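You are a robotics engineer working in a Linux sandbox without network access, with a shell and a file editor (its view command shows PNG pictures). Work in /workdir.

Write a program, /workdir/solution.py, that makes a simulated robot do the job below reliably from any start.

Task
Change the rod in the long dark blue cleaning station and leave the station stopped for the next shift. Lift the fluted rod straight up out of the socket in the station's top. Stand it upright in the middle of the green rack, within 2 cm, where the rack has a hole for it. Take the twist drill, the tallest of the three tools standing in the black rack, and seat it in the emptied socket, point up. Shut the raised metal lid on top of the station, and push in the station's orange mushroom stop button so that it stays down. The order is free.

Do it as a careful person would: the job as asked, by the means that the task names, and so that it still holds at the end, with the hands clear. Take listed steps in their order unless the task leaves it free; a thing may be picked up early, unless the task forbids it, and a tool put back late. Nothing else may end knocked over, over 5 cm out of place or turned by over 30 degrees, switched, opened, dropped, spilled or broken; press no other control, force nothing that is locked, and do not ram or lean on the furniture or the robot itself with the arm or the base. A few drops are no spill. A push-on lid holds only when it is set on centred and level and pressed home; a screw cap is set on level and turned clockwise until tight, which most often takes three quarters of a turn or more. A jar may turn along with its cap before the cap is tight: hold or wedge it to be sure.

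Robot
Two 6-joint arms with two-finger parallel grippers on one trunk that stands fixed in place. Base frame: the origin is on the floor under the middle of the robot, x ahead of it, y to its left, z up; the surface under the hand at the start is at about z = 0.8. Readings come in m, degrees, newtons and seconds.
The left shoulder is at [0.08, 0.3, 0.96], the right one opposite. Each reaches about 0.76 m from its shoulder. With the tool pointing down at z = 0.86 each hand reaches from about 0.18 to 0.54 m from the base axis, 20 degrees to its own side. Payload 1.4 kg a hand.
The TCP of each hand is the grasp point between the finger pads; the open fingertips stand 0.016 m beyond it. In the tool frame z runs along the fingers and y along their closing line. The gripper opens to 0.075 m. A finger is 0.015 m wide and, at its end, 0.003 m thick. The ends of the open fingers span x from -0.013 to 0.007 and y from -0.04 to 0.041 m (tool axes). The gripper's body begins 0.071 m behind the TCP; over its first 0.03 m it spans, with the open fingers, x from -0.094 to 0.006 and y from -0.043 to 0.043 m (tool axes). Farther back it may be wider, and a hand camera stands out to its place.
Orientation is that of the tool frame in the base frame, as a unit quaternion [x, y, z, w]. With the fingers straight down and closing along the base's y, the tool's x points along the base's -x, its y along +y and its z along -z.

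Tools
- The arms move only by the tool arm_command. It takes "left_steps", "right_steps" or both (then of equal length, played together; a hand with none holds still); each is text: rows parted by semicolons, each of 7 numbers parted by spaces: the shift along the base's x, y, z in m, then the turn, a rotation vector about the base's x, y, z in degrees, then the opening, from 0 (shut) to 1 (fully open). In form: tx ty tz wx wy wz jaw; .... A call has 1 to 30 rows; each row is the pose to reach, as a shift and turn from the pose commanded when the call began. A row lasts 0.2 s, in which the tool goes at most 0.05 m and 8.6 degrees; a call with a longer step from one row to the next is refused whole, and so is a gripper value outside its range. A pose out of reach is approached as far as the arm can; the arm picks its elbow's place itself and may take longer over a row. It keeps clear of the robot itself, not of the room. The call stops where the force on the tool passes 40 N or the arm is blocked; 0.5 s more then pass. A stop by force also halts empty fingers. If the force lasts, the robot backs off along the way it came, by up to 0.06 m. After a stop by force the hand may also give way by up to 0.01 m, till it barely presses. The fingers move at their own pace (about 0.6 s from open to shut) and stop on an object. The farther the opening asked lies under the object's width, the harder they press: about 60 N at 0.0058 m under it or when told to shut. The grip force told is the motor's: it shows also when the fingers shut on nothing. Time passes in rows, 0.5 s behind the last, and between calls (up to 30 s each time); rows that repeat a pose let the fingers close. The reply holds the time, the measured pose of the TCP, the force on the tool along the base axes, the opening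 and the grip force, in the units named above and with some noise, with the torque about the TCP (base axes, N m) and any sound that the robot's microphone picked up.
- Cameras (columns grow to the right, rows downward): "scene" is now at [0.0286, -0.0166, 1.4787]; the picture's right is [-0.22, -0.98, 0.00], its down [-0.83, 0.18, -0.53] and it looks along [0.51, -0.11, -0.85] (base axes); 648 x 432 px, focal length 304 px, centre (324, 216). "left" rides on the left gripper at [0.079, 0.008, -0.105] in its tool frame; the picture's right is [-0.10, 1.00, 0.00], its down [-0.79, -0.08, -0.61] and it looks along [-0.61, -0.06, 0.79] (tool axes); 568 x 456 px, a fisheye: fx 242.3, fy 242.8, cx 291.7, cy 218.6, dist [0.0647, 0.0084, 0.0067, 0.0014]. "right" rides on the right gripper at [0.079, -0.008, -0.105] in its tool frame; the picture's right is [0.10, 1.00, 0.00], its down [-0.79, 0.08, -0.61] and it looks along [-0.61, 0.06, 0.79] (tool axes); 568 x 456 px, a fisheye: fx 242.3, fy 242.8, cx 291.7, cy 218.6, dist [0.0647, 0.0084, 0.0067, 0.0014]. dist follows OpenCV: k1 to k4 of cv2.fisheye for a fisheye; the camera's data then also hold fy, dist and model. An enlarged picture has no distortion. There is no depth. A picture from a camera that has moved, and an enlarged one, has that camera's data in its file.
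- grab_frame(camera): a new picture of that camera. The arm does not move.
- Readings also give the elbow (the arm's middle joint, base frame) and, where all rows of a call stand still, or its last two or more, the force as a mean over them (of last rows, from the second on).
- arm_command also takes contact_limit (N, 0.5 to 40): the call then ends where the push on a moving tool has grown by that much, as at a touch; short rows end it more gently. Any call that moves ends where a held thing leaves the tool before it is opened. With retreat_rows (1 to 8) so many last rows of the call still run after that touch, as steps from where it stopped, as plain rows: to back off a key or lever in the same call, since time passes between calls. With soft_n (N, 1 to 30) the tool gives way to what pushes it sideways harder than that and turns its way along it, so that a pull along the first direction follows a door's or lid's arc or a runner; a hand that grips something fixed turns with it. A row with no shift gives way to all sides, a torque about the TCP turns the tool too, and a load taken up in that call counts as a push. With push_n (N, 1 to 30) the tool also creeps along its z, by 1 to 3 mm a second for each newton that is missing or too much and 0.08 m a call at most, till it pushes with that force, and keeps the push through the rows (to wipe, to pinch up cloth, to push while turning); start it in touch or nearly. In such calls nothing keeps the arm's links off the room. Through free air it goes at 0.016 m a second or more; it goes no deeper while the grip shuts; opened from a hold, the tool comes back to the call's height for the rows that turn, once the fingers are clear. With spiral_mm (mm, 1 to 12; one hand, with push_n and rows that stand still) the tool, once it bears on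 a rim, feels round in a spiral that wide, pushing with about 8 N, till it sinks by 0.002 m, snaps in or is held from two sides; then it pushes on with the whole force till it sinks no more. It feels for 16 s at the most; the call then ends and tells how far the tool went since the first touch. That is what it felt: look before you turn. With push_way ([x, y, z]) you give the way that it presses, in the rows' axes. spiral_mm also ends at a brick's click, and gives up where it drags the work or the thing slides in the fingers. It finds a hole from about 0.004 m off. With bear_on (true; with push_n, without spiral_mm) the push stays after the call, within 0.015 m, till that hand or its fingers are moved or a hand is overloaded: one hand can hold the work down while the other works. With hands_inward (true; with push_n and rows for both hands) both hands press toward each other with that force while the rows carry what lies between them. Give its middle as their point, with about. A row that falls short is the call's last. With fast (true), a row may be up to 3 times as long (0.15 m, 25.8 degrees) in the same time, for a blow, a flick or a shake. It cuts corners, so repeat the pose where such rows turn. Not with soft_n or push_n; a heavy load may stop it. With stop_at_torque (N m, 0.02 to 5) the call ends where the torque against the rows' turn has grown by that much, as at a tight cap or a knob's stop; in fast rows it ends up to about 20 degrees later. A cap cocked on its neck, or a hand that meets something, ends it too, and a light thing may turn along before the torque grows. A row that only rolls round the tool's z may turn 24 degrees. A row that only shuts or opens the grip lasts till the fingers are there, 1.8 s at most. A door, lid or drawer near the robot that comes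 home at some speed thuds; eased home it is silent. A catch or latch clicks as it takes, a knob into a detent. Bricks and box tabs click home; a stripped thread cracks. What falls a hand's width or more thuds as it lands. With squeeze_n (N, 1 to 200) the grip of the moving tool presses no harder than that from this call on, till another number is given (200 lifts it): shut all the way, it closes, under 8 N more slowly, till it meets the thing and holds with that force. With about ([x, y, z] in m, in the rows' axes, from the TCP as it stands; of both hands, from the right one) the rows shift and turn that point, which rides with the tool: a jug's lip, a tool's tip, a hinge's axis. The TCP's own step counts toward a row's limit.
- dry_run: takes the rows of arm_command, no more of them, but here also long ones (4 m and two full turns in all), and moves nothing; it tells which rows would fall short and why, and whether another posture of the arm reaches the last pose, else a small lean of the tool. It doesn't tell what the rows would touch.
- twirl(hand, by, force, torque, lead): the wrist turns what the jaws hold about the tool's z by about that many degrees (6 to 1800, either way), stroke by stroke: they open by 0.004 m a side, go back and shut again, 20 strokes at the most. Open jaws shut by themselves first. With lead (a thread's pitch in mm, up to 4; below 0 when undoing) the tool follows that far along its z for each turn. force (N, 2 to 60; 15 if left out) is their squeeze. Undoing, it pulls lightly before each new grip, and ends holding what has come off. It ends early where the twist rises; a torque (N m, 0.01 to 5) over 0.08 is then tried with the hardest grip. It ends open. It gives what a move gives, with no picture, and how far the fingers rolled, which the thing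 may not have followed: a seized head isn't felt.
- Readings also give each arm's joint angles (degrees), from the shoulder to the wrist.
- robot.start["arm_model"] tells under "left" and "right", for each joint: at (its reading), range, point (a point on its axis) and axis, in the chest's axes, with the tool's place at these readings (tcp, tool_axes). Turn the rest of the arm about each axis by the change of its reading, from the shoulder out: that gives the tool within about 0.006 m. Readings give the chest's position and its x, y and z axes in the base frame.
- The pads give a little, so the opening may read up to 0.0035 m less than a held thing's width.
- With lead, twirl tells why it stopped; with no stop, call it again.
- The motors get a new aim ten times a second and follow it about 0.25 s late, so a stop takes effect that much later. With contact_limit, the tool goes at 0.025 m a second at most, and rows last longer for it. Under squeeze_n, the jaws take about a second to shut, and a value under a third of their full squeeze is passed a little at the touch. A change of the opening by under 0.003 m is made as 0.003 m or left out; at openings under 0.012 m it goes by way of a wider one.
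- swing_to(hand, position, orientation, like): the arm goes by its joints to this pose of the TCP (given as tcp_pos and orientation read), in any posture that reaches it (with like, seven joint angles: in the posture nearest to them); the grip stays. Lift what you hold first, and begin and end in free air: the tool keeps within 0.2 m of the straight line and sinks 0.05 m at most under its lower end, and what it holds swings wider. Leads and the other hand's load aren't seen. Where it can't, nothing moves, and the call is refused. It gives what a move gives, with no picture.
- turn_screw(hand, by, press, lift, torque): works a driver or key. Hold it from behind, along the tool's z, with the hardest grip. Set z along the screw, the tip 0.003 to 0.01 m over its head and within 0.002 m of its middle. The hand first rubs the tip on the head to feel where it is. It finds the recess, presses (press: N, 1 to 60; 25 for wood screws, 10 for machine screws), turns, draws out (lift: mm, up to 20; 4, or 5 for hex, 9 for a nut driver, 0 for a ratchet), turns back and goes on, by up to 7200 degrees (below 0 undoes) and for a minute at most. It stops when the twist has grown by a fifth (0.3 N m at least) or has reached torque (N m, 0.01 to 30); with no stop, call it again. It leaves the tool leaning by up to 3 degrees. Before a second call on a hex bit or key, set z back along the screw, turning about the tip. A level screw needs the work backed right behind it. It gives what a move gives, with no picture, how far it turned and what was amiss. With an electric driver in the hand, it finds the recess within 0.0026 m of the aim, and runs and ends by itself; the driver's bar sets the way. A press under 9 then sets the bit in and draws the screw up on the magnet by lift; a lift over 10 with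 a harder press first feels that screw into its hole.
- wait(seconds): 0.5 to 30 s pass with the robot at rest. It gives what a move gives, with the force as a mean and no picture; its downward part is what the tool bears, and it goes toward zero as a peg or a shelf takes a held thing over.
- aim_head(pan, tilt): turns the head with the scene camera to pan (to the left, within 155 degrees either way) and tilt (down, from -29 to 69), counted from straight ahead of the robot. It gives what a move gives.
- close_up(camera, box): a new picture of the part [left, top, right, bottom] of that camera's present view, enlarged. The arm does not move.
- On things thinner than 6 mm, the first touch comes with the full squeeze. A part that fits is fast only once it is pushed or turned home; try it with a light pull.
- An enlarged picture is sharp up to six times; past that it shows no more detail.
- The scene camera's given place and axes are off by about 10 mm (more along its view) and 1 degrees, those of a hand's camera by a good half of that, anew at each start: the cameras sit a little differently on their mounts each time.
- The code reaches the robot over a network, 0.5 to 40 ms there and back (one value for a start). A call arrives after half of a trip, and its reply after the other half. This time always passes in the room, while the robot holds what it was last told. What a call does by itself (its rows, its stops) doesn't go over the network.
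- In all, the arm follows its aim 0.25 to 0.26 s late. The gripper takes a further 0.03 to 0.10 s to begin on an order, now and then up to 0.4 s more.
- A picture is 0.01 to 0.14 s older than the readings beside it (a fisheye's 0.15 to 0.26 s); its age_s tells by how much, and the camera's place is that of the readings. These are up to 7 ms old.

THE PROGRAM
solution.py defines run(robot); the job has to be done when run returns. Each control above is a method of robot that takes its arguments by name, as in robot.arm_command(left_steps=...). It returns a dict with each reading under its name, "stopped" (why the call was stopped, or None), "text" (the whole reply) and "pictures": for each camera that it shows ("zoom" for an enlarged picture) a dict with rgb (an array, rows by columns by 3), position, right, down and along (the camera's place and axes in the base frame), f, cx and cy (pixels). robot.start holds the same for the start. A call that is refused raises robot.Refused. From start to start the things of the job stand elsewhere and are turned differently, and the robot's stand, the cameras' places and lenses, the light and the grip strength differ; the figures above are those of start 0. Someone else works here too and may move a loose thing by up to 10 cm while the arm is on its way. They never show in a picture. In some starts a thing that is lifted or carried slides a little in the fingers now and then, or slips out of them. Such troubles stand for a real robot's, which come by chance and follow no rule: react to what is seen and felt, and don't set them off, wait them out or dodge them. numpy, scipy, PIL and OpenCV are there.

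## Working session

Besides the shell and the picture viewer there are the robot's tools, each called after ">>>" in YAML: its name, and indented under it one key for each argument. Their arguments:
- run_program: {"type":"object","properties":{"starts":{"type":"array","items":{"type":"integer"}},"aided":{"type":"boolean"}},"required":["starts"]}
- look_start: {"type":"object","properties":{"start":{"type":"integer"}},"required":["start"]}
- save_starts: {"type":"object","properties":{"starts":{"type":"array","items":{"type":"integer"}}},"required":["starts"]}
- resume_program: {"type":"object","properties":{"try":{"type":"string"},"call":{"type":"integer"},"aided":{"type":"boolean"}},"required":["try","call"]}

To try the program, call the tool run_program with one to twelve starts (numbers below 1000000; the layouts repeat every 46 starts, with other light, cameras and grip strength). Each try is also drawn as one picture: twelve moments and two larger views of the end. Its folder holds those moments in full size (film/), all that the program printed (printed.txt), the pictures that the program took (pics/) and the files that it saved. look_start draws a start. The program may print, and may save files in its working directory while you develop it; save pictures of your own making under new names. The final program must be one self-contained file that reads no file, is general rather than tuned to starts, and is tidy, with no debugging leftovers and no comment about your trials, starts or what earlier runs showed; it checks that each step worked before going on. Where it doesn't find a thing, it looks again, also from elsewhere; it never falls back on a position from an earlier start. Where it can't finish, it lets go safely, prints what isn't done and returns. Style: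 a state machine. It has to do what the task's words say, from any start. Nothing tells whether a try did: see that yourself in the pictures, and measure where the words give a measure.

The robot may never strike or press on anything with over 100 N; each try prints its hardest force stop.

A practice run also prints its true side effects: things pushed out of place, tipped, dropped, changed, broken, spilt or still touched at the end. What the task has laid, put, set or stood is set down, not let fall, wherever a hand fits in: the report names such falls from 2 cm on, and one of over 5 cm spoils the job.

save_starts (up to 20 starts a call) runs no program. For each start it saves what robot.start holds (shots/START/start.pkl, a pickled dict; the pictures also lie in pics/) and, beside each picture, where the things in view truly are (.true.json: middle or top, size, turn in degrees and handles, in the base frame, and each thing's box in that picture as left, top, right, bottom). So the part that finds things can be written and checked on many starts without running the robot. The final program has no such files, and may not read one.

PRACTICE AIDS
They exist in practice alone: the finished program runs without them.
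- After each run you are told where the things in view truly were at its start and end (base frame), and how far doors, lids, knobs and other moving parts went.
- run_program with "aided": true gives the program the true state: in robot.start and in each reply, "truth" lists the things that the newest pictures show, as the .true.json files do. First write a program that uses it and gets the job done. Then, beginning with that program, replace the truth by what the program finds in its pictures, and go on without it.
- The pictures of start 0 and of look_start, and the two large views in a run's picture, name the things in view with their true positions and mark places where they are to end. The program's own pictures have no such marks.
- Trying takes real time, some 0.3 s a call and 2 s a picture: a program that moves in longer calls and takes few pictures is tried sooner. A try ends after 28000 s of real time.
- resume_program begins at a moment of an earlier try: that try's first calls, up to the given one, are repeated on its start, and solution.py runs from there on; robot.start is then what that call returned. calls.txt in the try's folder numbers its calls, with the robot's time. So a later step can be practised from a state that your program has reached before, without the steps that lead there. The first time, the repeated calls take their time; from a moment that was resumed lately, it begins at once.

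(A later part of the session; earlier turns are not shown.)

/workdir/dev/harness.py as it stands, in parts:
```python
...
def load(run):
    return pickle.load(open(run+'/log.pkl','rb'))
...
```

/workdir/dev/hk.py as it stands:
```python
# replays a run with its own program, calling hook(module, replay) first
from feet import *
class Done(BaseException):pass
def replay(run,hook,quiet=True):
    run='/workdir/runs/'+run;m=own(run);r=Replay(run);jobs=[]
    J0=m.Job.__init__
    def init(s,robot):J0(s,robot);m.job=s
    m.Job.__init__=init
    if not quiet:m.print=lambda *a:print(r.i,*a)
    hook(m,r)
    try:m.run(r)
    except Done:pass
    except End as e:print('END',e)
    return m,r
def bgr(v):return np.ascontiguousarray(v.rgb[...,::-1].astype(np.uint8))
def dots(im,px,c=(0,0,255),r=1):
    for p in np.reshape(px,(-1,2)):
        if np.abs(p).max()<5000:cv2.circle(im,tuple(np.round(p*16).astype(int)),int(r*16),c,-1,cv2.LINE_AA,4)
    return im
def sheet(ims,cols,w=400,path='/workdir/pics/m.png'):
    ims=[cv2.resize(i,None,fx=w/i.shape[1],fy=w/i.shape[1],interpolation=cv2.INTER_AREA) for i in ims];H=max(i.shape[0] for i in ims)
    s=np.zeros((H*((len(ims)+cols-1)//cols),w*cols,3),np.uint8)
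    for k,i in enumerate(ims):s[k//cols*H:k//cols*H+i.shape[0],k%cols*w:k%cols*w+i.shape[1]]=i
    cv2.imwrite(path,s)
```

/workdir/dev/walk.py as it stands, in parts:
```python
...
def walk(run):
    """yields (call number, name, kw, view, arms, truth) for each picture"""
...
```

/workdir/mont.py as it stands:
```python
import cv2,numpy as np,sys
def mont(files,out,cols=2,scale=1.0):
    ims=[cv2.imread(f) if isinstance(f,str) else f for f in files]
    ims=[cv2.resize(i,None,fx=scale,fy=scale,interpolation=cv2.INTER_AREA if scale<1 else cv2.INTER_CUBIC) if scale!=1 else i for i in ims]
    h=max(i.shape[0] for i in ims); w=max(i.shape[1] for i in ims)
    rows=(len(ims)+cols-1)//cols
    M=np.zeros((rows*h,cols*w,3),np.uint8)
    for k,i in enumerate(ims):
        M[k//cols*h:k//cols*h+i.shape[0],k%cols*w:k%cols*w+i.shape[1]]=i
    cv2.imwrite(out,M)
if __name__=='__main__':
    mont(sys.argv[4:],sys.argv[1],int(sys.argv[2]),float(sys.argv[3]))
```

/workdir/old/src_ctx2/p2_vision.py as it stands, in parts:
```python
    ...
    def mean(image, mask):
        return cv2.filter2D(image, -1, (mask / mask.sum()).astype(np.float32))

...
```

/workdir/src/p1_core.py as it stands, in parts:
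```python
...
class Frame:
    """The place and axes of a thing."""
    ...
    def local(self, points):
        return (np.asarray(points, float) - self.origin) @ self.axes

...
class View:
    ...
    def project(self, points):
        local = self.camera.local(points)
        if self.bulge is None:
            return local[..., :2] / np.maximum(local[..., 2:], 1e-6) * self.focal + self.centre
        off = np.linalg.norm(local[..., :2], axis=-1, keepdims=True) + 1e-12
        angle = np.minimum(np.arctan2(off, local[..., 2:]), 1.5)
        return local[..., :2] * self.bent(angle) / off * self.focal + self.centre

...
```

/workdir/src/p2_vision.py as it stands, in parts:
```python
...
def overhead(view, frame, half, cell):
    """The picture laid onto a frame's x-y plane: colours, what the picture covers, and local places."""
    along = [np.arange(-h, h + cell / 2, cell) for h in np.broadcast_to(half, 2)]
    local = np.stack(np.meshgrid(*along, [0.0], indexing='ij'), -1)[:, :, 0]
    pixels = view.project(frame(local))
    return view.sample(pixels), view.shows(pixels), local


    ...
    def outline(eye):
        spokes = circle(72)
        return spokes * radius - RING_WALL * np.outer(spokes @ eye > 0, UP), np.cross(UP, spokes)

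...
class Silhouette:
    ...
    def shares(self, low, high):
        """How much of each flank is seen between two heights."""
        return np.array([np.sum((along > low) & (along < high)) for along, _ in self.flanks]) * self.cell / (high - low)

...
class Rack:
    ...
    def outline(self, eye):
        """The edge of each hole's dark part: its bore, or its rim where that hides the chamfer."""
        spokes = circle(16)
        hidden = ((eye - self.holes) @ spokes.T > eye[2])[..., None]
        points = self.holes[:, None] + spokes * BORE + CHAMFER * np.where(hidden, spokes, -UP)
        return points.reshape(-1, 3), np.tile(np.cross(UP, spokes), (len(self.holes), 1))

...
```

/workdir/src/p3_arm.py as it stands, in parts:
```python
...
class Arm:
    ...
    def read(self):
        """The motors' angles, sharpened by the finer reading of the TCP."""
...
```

View /workdir/pics/m.png

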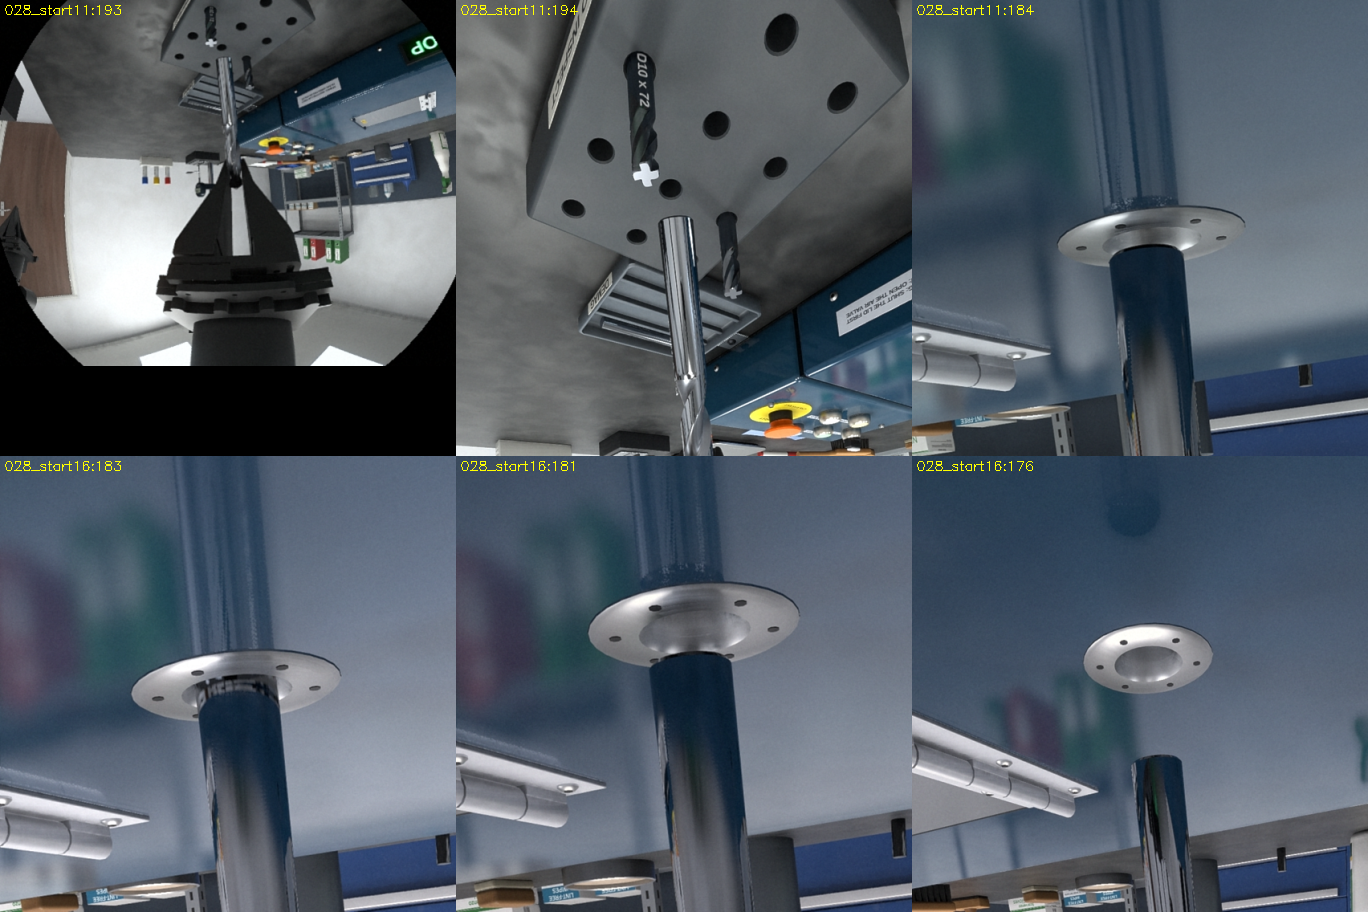

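```bash
cd /workdir/dev; cat > b6.py <<'EOF'
from harness import *
import re
num=lambda s:[float(x) for x in re.findall(r'-?\d+\.?\d*',s)]
rows=[];shares=[]
for run in sum([sorted(glob.glob('/workdir/runs/'+p)) for p in sys.argv[1:]],[]):
    if not os.path.exists(run+'/log.pkl'):continue
    st,log=load(run);tot=np.zeros(3);name='fluted';h=70;last=None
    for l in open(run+'/dbg.txt'):
        w=l.split()
        if len(w)<3 or w[1]!='DBG':continue
        i=int(w[0])
        if w[2]=='state' and w[3]=='choose_drill':name='drill'
        if w[2]=='held':tot=np.zeros(3);h=num(l.split('[')[1])[0]
        if w[2]=='slid' and '[' in l:tot+=num(l.split('[')[1])
        if w[2]=='round' and w[3].startswith('0.012'):last=float(w[4])
        if w[2]=='seek':
            v=num(l.split('seek')[1]);T=None
            if name=='drill':shares.append((v[2],last))
            for j in range(i-1,i-4,-1):
                t=log[j][2].get('truth') or [];t=t['things'] if isinstance(t,dict) else t
                x=[x for x in t if name in x['name']]
                if x:T=x[0].get('tilt',0);break
            if T is not None and abs(tot[0])<12:rows.append((v[3],v[4],np.degrees(tot[0]/h),T or 0,name=='drill',tot[2]))
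R=np.array(rows);print(len(R))
for sel,nm in((R[:,4]==0,'rod'),(R[:,4]==1,'drill'),(R[:,5]<-5,'slid')):
    r=R[sel];print(nm,len(r),'pivot mean/sd',r[:,2].mean(),r[:,2].std(),'true',np.bincount(r[:,3].astype(int)))
    res=[(np.sqrt(np.mean((np.hypot(r[:,0]+a*r[:,2]+b,r[:,1])-r[:,3])**2)),a,b) for a in np.arange(0,1.3,0.1) for b in np.arange(-3,3,0.25)]
    print(np.round(sorted(res)[:3],2),[round(x[0],2) for x in res if x[1]==0 and x[2]==0])
S=np.array(shares);print([ (lo,np.round(np.percentile(S[(S[:,0]>=lo)&(S[:,0]<lo+3),1],[0,20,50]),2)) for lo in(-3,0,3,6,9)])
EOF
python3 b6.py '02[4-8]*'; grep -h "^18[0-4] " ../runs/028_start11/dbg.txt
```

```text
221
rod 52 pivot mean/sd 1.417520232370573 1.7761369834983418 true [ 9 29 10  0  0  0  0  0  0  0  0  0  0  0  0  0  0  0  0  0  0  0  0  0  0  1  0  1  0  0  1  0  0  0  0  1]
[[6.56 1.2  0.75]
 [6.56 1.2  1.  ]
 [6.56 1.2  0.5 ]] [np.float64(7.66)]
drill 169 pivot mean/sd 0.0009505802258337659 1.246572897496402 true [ 8 64 49 10  1  0  0  0  0  0  0  0  0  0  0  2  0  0  0  0  0  0  0  0  0  0  0  0  0  4 10  6  6  0  0  0  0  0  0  2  3  0  0  0  1  3]
[[14.08  0.    2.75]
 [14.08  0.1   2.75]
 [14.08  0.2   2.75]] [np.float64(15.25)]
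slid 20 pivot mean/sd -0.7636390417736311 3.450665776727096 true [ 1 12  6  1]
[[ 0.39  0.1  -0.5 ]
 [ 0.44  0.1  -0.25]
 [ 0.45  0.   -0.75]] [np.float64(0.69)]
180 DBG round 0.01255 0.82 [ 1.1 -0.3  1.1]
180 DBG seek [-1.8  0.3] 8.8 [-3.5  0.1]
182 DBG round 0.01255 0.67 [-0.8  0.4 -2.3]
182 DBG seek [ 0.4 -0.3] -0.9 [-2.9  0. ]
184 DBG round 0.01255 0.1 [1.5 4.  2.7]
184 DBG round 0.01255 0.49 [10.1 -4.7  1.4]
184 DBG round 0.01255 0.49 [10.5 -4.8  1.3]
184 set_piece: the socket was lost from viewTraceback (most recent call last):
  File "/workdir/dev/b6.py", line 29, in <module>
    S=np.array(shares);print([ (lo,np.round(np.percentile(S[(S[:,0]>=lo)&(S[:,0]<lo+3),1],[0,20,50]),2)) for lo in(-3,0,3,6,9)])
                                            ~~~~~~~~~~~~~^^^^^^^^^^^^^^^^^^^^^^^^^^^^^^^^^^^^^^^^^^^
    return _quantile_unchecked(
        a, q, axis, out, overwrite_input, method, keepdims, weights)
    return _ureduce(a,
                    func=_quantile_ureduce_func,
    ...<5 lines>...
                    overwrite_input=overwrite_input,
                    method=method)
    r = func(a, **kwargs)
    result = _quantile(arr,
                       quantiles=q,
    ...<2 lines>...
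                       out=out,
                       weights=wgt)
    arr.partition(
    ~~~~~~~~~~~~~^
        np.unique(np.concatenate(([0, -1],
        ^^^^^^^^^^^^^^^^^^^^^^^^^^^^^^^^^^
    ...<2 lines>...
                                  ))),
                                  ^^^^
        axis=0)
        ^^^^^^^
TypeError: '<' not supported between instances of 'NoneType' and 'NoneType'
```

```bash
cd /workdir/dev; sed -i 's/if T is not None and abs/if T is not None and T<7 and abs/; s/if name==.drill.:shares/if last and name=="drill":shares/' b6.py; python3 b6.py '02[4-8]*'; cat b1.py; python3 b1.py 028_start11:182,184 2>&1 | tail
```

```text
180
rod 48 pivot mean/sd 1.1809587595109445 1.6401383591301342 true [ 9 29 10]
[[0.64 0.1  0.  ]
 [0.64 0.1  0.25]
 [0.64 0.   0.25]] [np.float64(0.67)]
drill 132 pivot mean/sd 0.0012170307436811195 1.4105030568801453 true [ 8 64 49 10  1]
[[0.67 0.4  1.  ]
 [0.67 0.3  1.  ]
 [0.69 0.5  1.  ]] [np.float64(1.05)]
slid 20 pivot mean/sd -0.7636390417736311 3.450665776727096 true [ 1 12  6  1]
[[ 0.39  0.1  -0.5 ]
 [ 0.44  0.1  -0.25]
 [ 0.45  0.   -0.75]] [np.float64(0.69)]
[(-3, array([0.67, 0.67, 0.67])), (0, array([0.24, 0.69, 0.76])), (3, array([0.31, 0.72, 0.81])), (6, array([0.24, 0.31, 0.82])), (9, array([0.24, 0.82, 0.86]))]
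from hk import *
ims=[]
def hook(m,r):
    of=m.fit_outline
    def ff(view,frame,outline,*a):
        out=of(view,frame,outline,*a)
        if 31<r.i<36:
            im=bgr(view);pts=outline(np.array([0,0,1.]))[0]
            dots(im,view.project(frame(pts)),(0,0,255),1.5);dots(im,view.project(out[0](pts)),(0,255,0),1.5);ims.append(im)
            print(r.i,frame.origin,out[0].origin,view.camera.origin,m.job.button.origin,[a.mount for a in m.job.arms])
        if r.i>34:raise Done()
        return out
    m.fit_outline=ff
replay('027_start23',hook)
sheet(ims,3,500)
32 [ 0.7605 -0.1682  0.8745] [ 0.7346 -0.1772  0.8897] [ 0.4618 -0.2603  1.0058] [ 0.6815 -0.1722  0.8745] [array([-0.0038,  0.0048, -0.0022]), array([-0.0006,  0.0003,  0.0078])]
33 [ 0.7366 -0.1752  0.8897] [ 0.7345 -0.1775  0.8911] [ 0.4618 -0.2604  1.0059] [ 0.6815 -0.1722  0.8745] [array([-0.0038,  0.0048, -0.0022]), array([-0.0006,  0.0003,  0.0078])]
33 [ 0.7486 -0.1062  0.889 ] [ 0.7465 -0.1148  0.8856] [ 0.4618 -0.2604  1.0059] [ 0.6815 -0.1722  0.8745] [array([-0.0038,  0.0048, -0.0022]), array([-0.0006,  0.0003,  0.0078])]
35 [ 0.7545 -0.1802  0.8745] [ 0.709  -0.1757  0.8991] [ 0.4462 -0.1917  0.986 ] [ 0.6815 -0.1722  0.8745] [array([-0.0038,  0.0048, -0.0022]), array([-0.0006,  0.0003,  0.0078])]
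```

```bash
cd /workdir/dev; cat > b1.py <<'EOF'
from hk import *
ims=[]
def mk(calls):
  def hook(m,r):
    of=m.fit_outline
    def ff(view,frame,outline,*a):
        out=of(view,frame,outline,*a)
        if r.i in calls:
            im=bgr(view);pts=outline(np.array([0,0,1.]))[0]
            dots(im,view.project(frame(pts)),(0,0,255),1.5);px=view.project(out[0](pts));dots(im,px[out[1]],(0,255,0),1.5);dots(im,px[~out[1]],(255,0,255),1.5)
            cv2.putText(im,f'{r.i} {out[1].mean():.2f}',(4,30),0,1,(0,255,255),2);ims.append(im)
            print(r.i,frame.local(out[0].origin),frame.local(view.camera.origin),out[0].up)
        if r.i>max(calls):raise Done()
        return out
    m.fit_outline=ff
  return hook
for a in sys.argv[1:]:
    run,c=a.split(':');replay(run,mk([int(x) for x in c.split(',')]))
sheet(ims,4,350)
EOF
python3 b1.py 028_start11:182,184; grep -h "round 0.012" ../runs/02[5-8]*/dbg.txt | awk '{print int($5*10)}' | sort | uniq -c
```

```text
182 [-0.0008  0.0004 -0.0023] [-0.1209  0.0492  0.0279] [0.013  0.0002 0.9999]
184 [0.0015 0.004  0.0027] [-0.1213  0.0481  0.0342] [ 0.0232 -0.0057  0.9997]
184 [ 0.0101 -0.0047  0.0014] [-0.1213  0.0481  0.0342] [0.0473 0.0122 0.9988]
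184 [ 0.0105 -0.0048  0.0013] [-0.1213  0.0481  0.0342] [0.047  0.011  0.9988]
      1 0
     14 1
      8 10
     25 2
     18 3
     19 4
      6 5
     29 6
     43 7
     68 8
     27 9
```

View /workdir/pics/m.png

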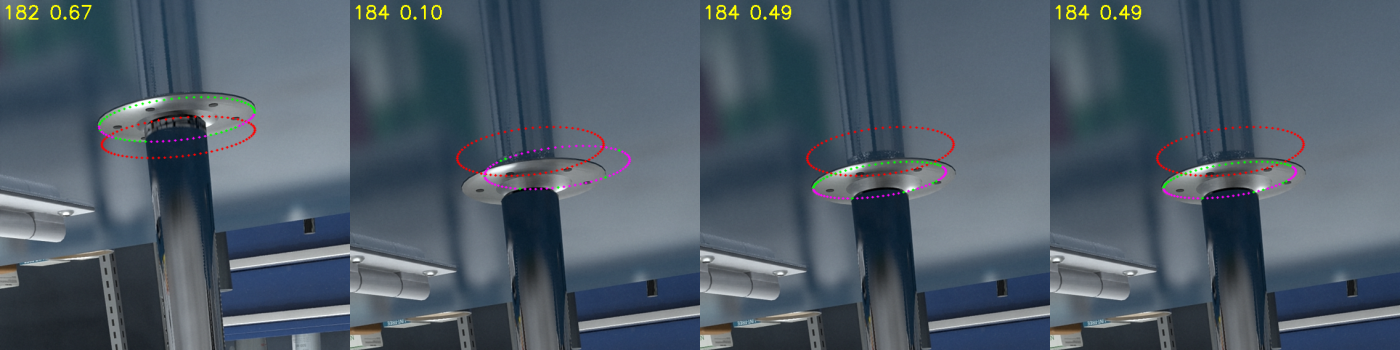

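```bash
cd /workdir/dev; python3 - <<'EOF'
from walk import *
ims=[]
for run in ['028_start16','028_start23','028_start11','026_start4','026_start9','026_start14','026_start19','026_start21','026_start24']:
    for i,h,kw,v,arms,T in walk('/workdir/runs/'+run):
        if h=='scene':
            col,seen,loc=overhead(v,Frame([0.55,0.05,TABLE]),(0.42,0.7),0.003)
            ims.append(np.ascontiguousarray((col*seen[...,None])[::-1,::-1,::-1].astype(np.uint8)));break
from hk import sheet
sheet(ims,3,467)
EOF
```

```text
(no output)
```

View /workdir/pics/m.png

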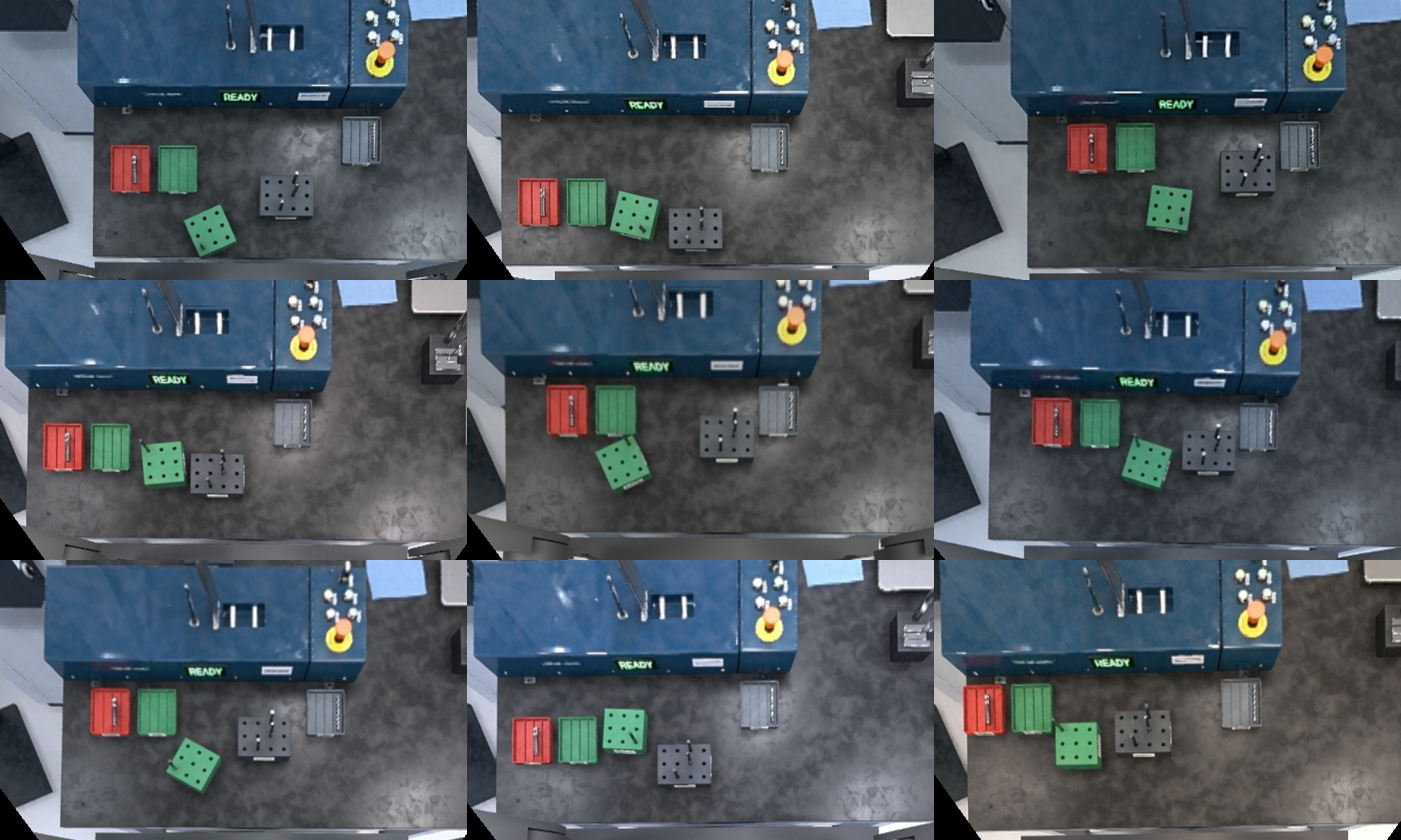

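```bash
cd /workdir; grep -h -B1 "sighted" runs/028_start11/dbg.txt | cut -c1-110; python3 - <<'EOF'
import glob,re,numpy as np
out=[]
for f in sorted(glob.glob('/workdir/runs/02[4-8]*/dbg.txt')):
    L=open(f).read().splitlines()
    for a,b in zip(L,L[1:]):
        if 'sighted' in b and 'holes' in a:
            c=np.array([int(x) for x in a.split('[')[1].split(']')[0].split()]).reshape(3,-1)
            m=min(c[0].max(),c[-1].max(),c[:,0].max(),c[:,-1].max());out.append((m,f.split('/')[-2],b[:50]))
print(len(out),sorted(out)[:8])
EOF
```

```text
50 DBG holes [ 5 13 14 14 14 14 15 15 15] [-0.6  0.5  1.5]
50 DBG sighted green rack [ 11.  23. -25.]
--
53 DBG holes [11 12  6  0 16  4 11 10  4  7 14 13] [ 0.3 -0.3  0.4]
53 DBG sighted black rack [ 36.  20. -13.]
--
88 DBG holes [ 6  9 13 15  5 14  1 14 16] [-0.2 -0.1  1.2]
88 DBG sighted green rack [ 3. -6. -2.]
--
117 DBG holes [ 5 12 14 12  6 14 15 13 14] [-0.7  0.7  3.1]
117 DBG sighted green rack [ 2.  4. -1.]
--
121 DBG holes [10 10  5  0 12  7 15 12 12  7 15 13] [ 0.3  0.9 -0.2]
121 DBG sighted black rack [ 2. -3.  1.]
--
136 DBG holes [11 13  4  6 16  5 11 11  9  7 15 14] [0.8 0.1 0.3]
136 DBG sighted black rack [ 2.  2. -0.]
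--
194 DBG holes [ 0  9 10  5  0 12 13 11  3  3  7 14] [ 0.2 -0.   1.2]
194 DBG sighted black rack [  2. -36.   1.]
145 [(np.int64(3), '028_start11', '194 DBG sighted black rack [  2. -36.   1.]'), (np.int64(7), '026_start11', '53 DBG sighted black rack [ 38. -18. -13.]'), (np.int64(7), '028_start16', '146 DBG sighted green rack [ 5. -0.  0.]'), (np.int64(7), '028_start16', '79 DBG sighted green rack [ 3. -1. -0.]'), (np.int64(8), '026_start16', '49 DBG sighted green rack [-4. -4.  4.]'), (np.int64(8), '026_start17', '150 DBG sighted black rack [ 1.  3. -5.]'), (np.int64(8), '026_start23', '267 DBG sighted black rack [-2.  1. -0.]'), (np.int64(8), '027_start16', '49 DBG sighted green rack [-4. -4.  3.]')]
```

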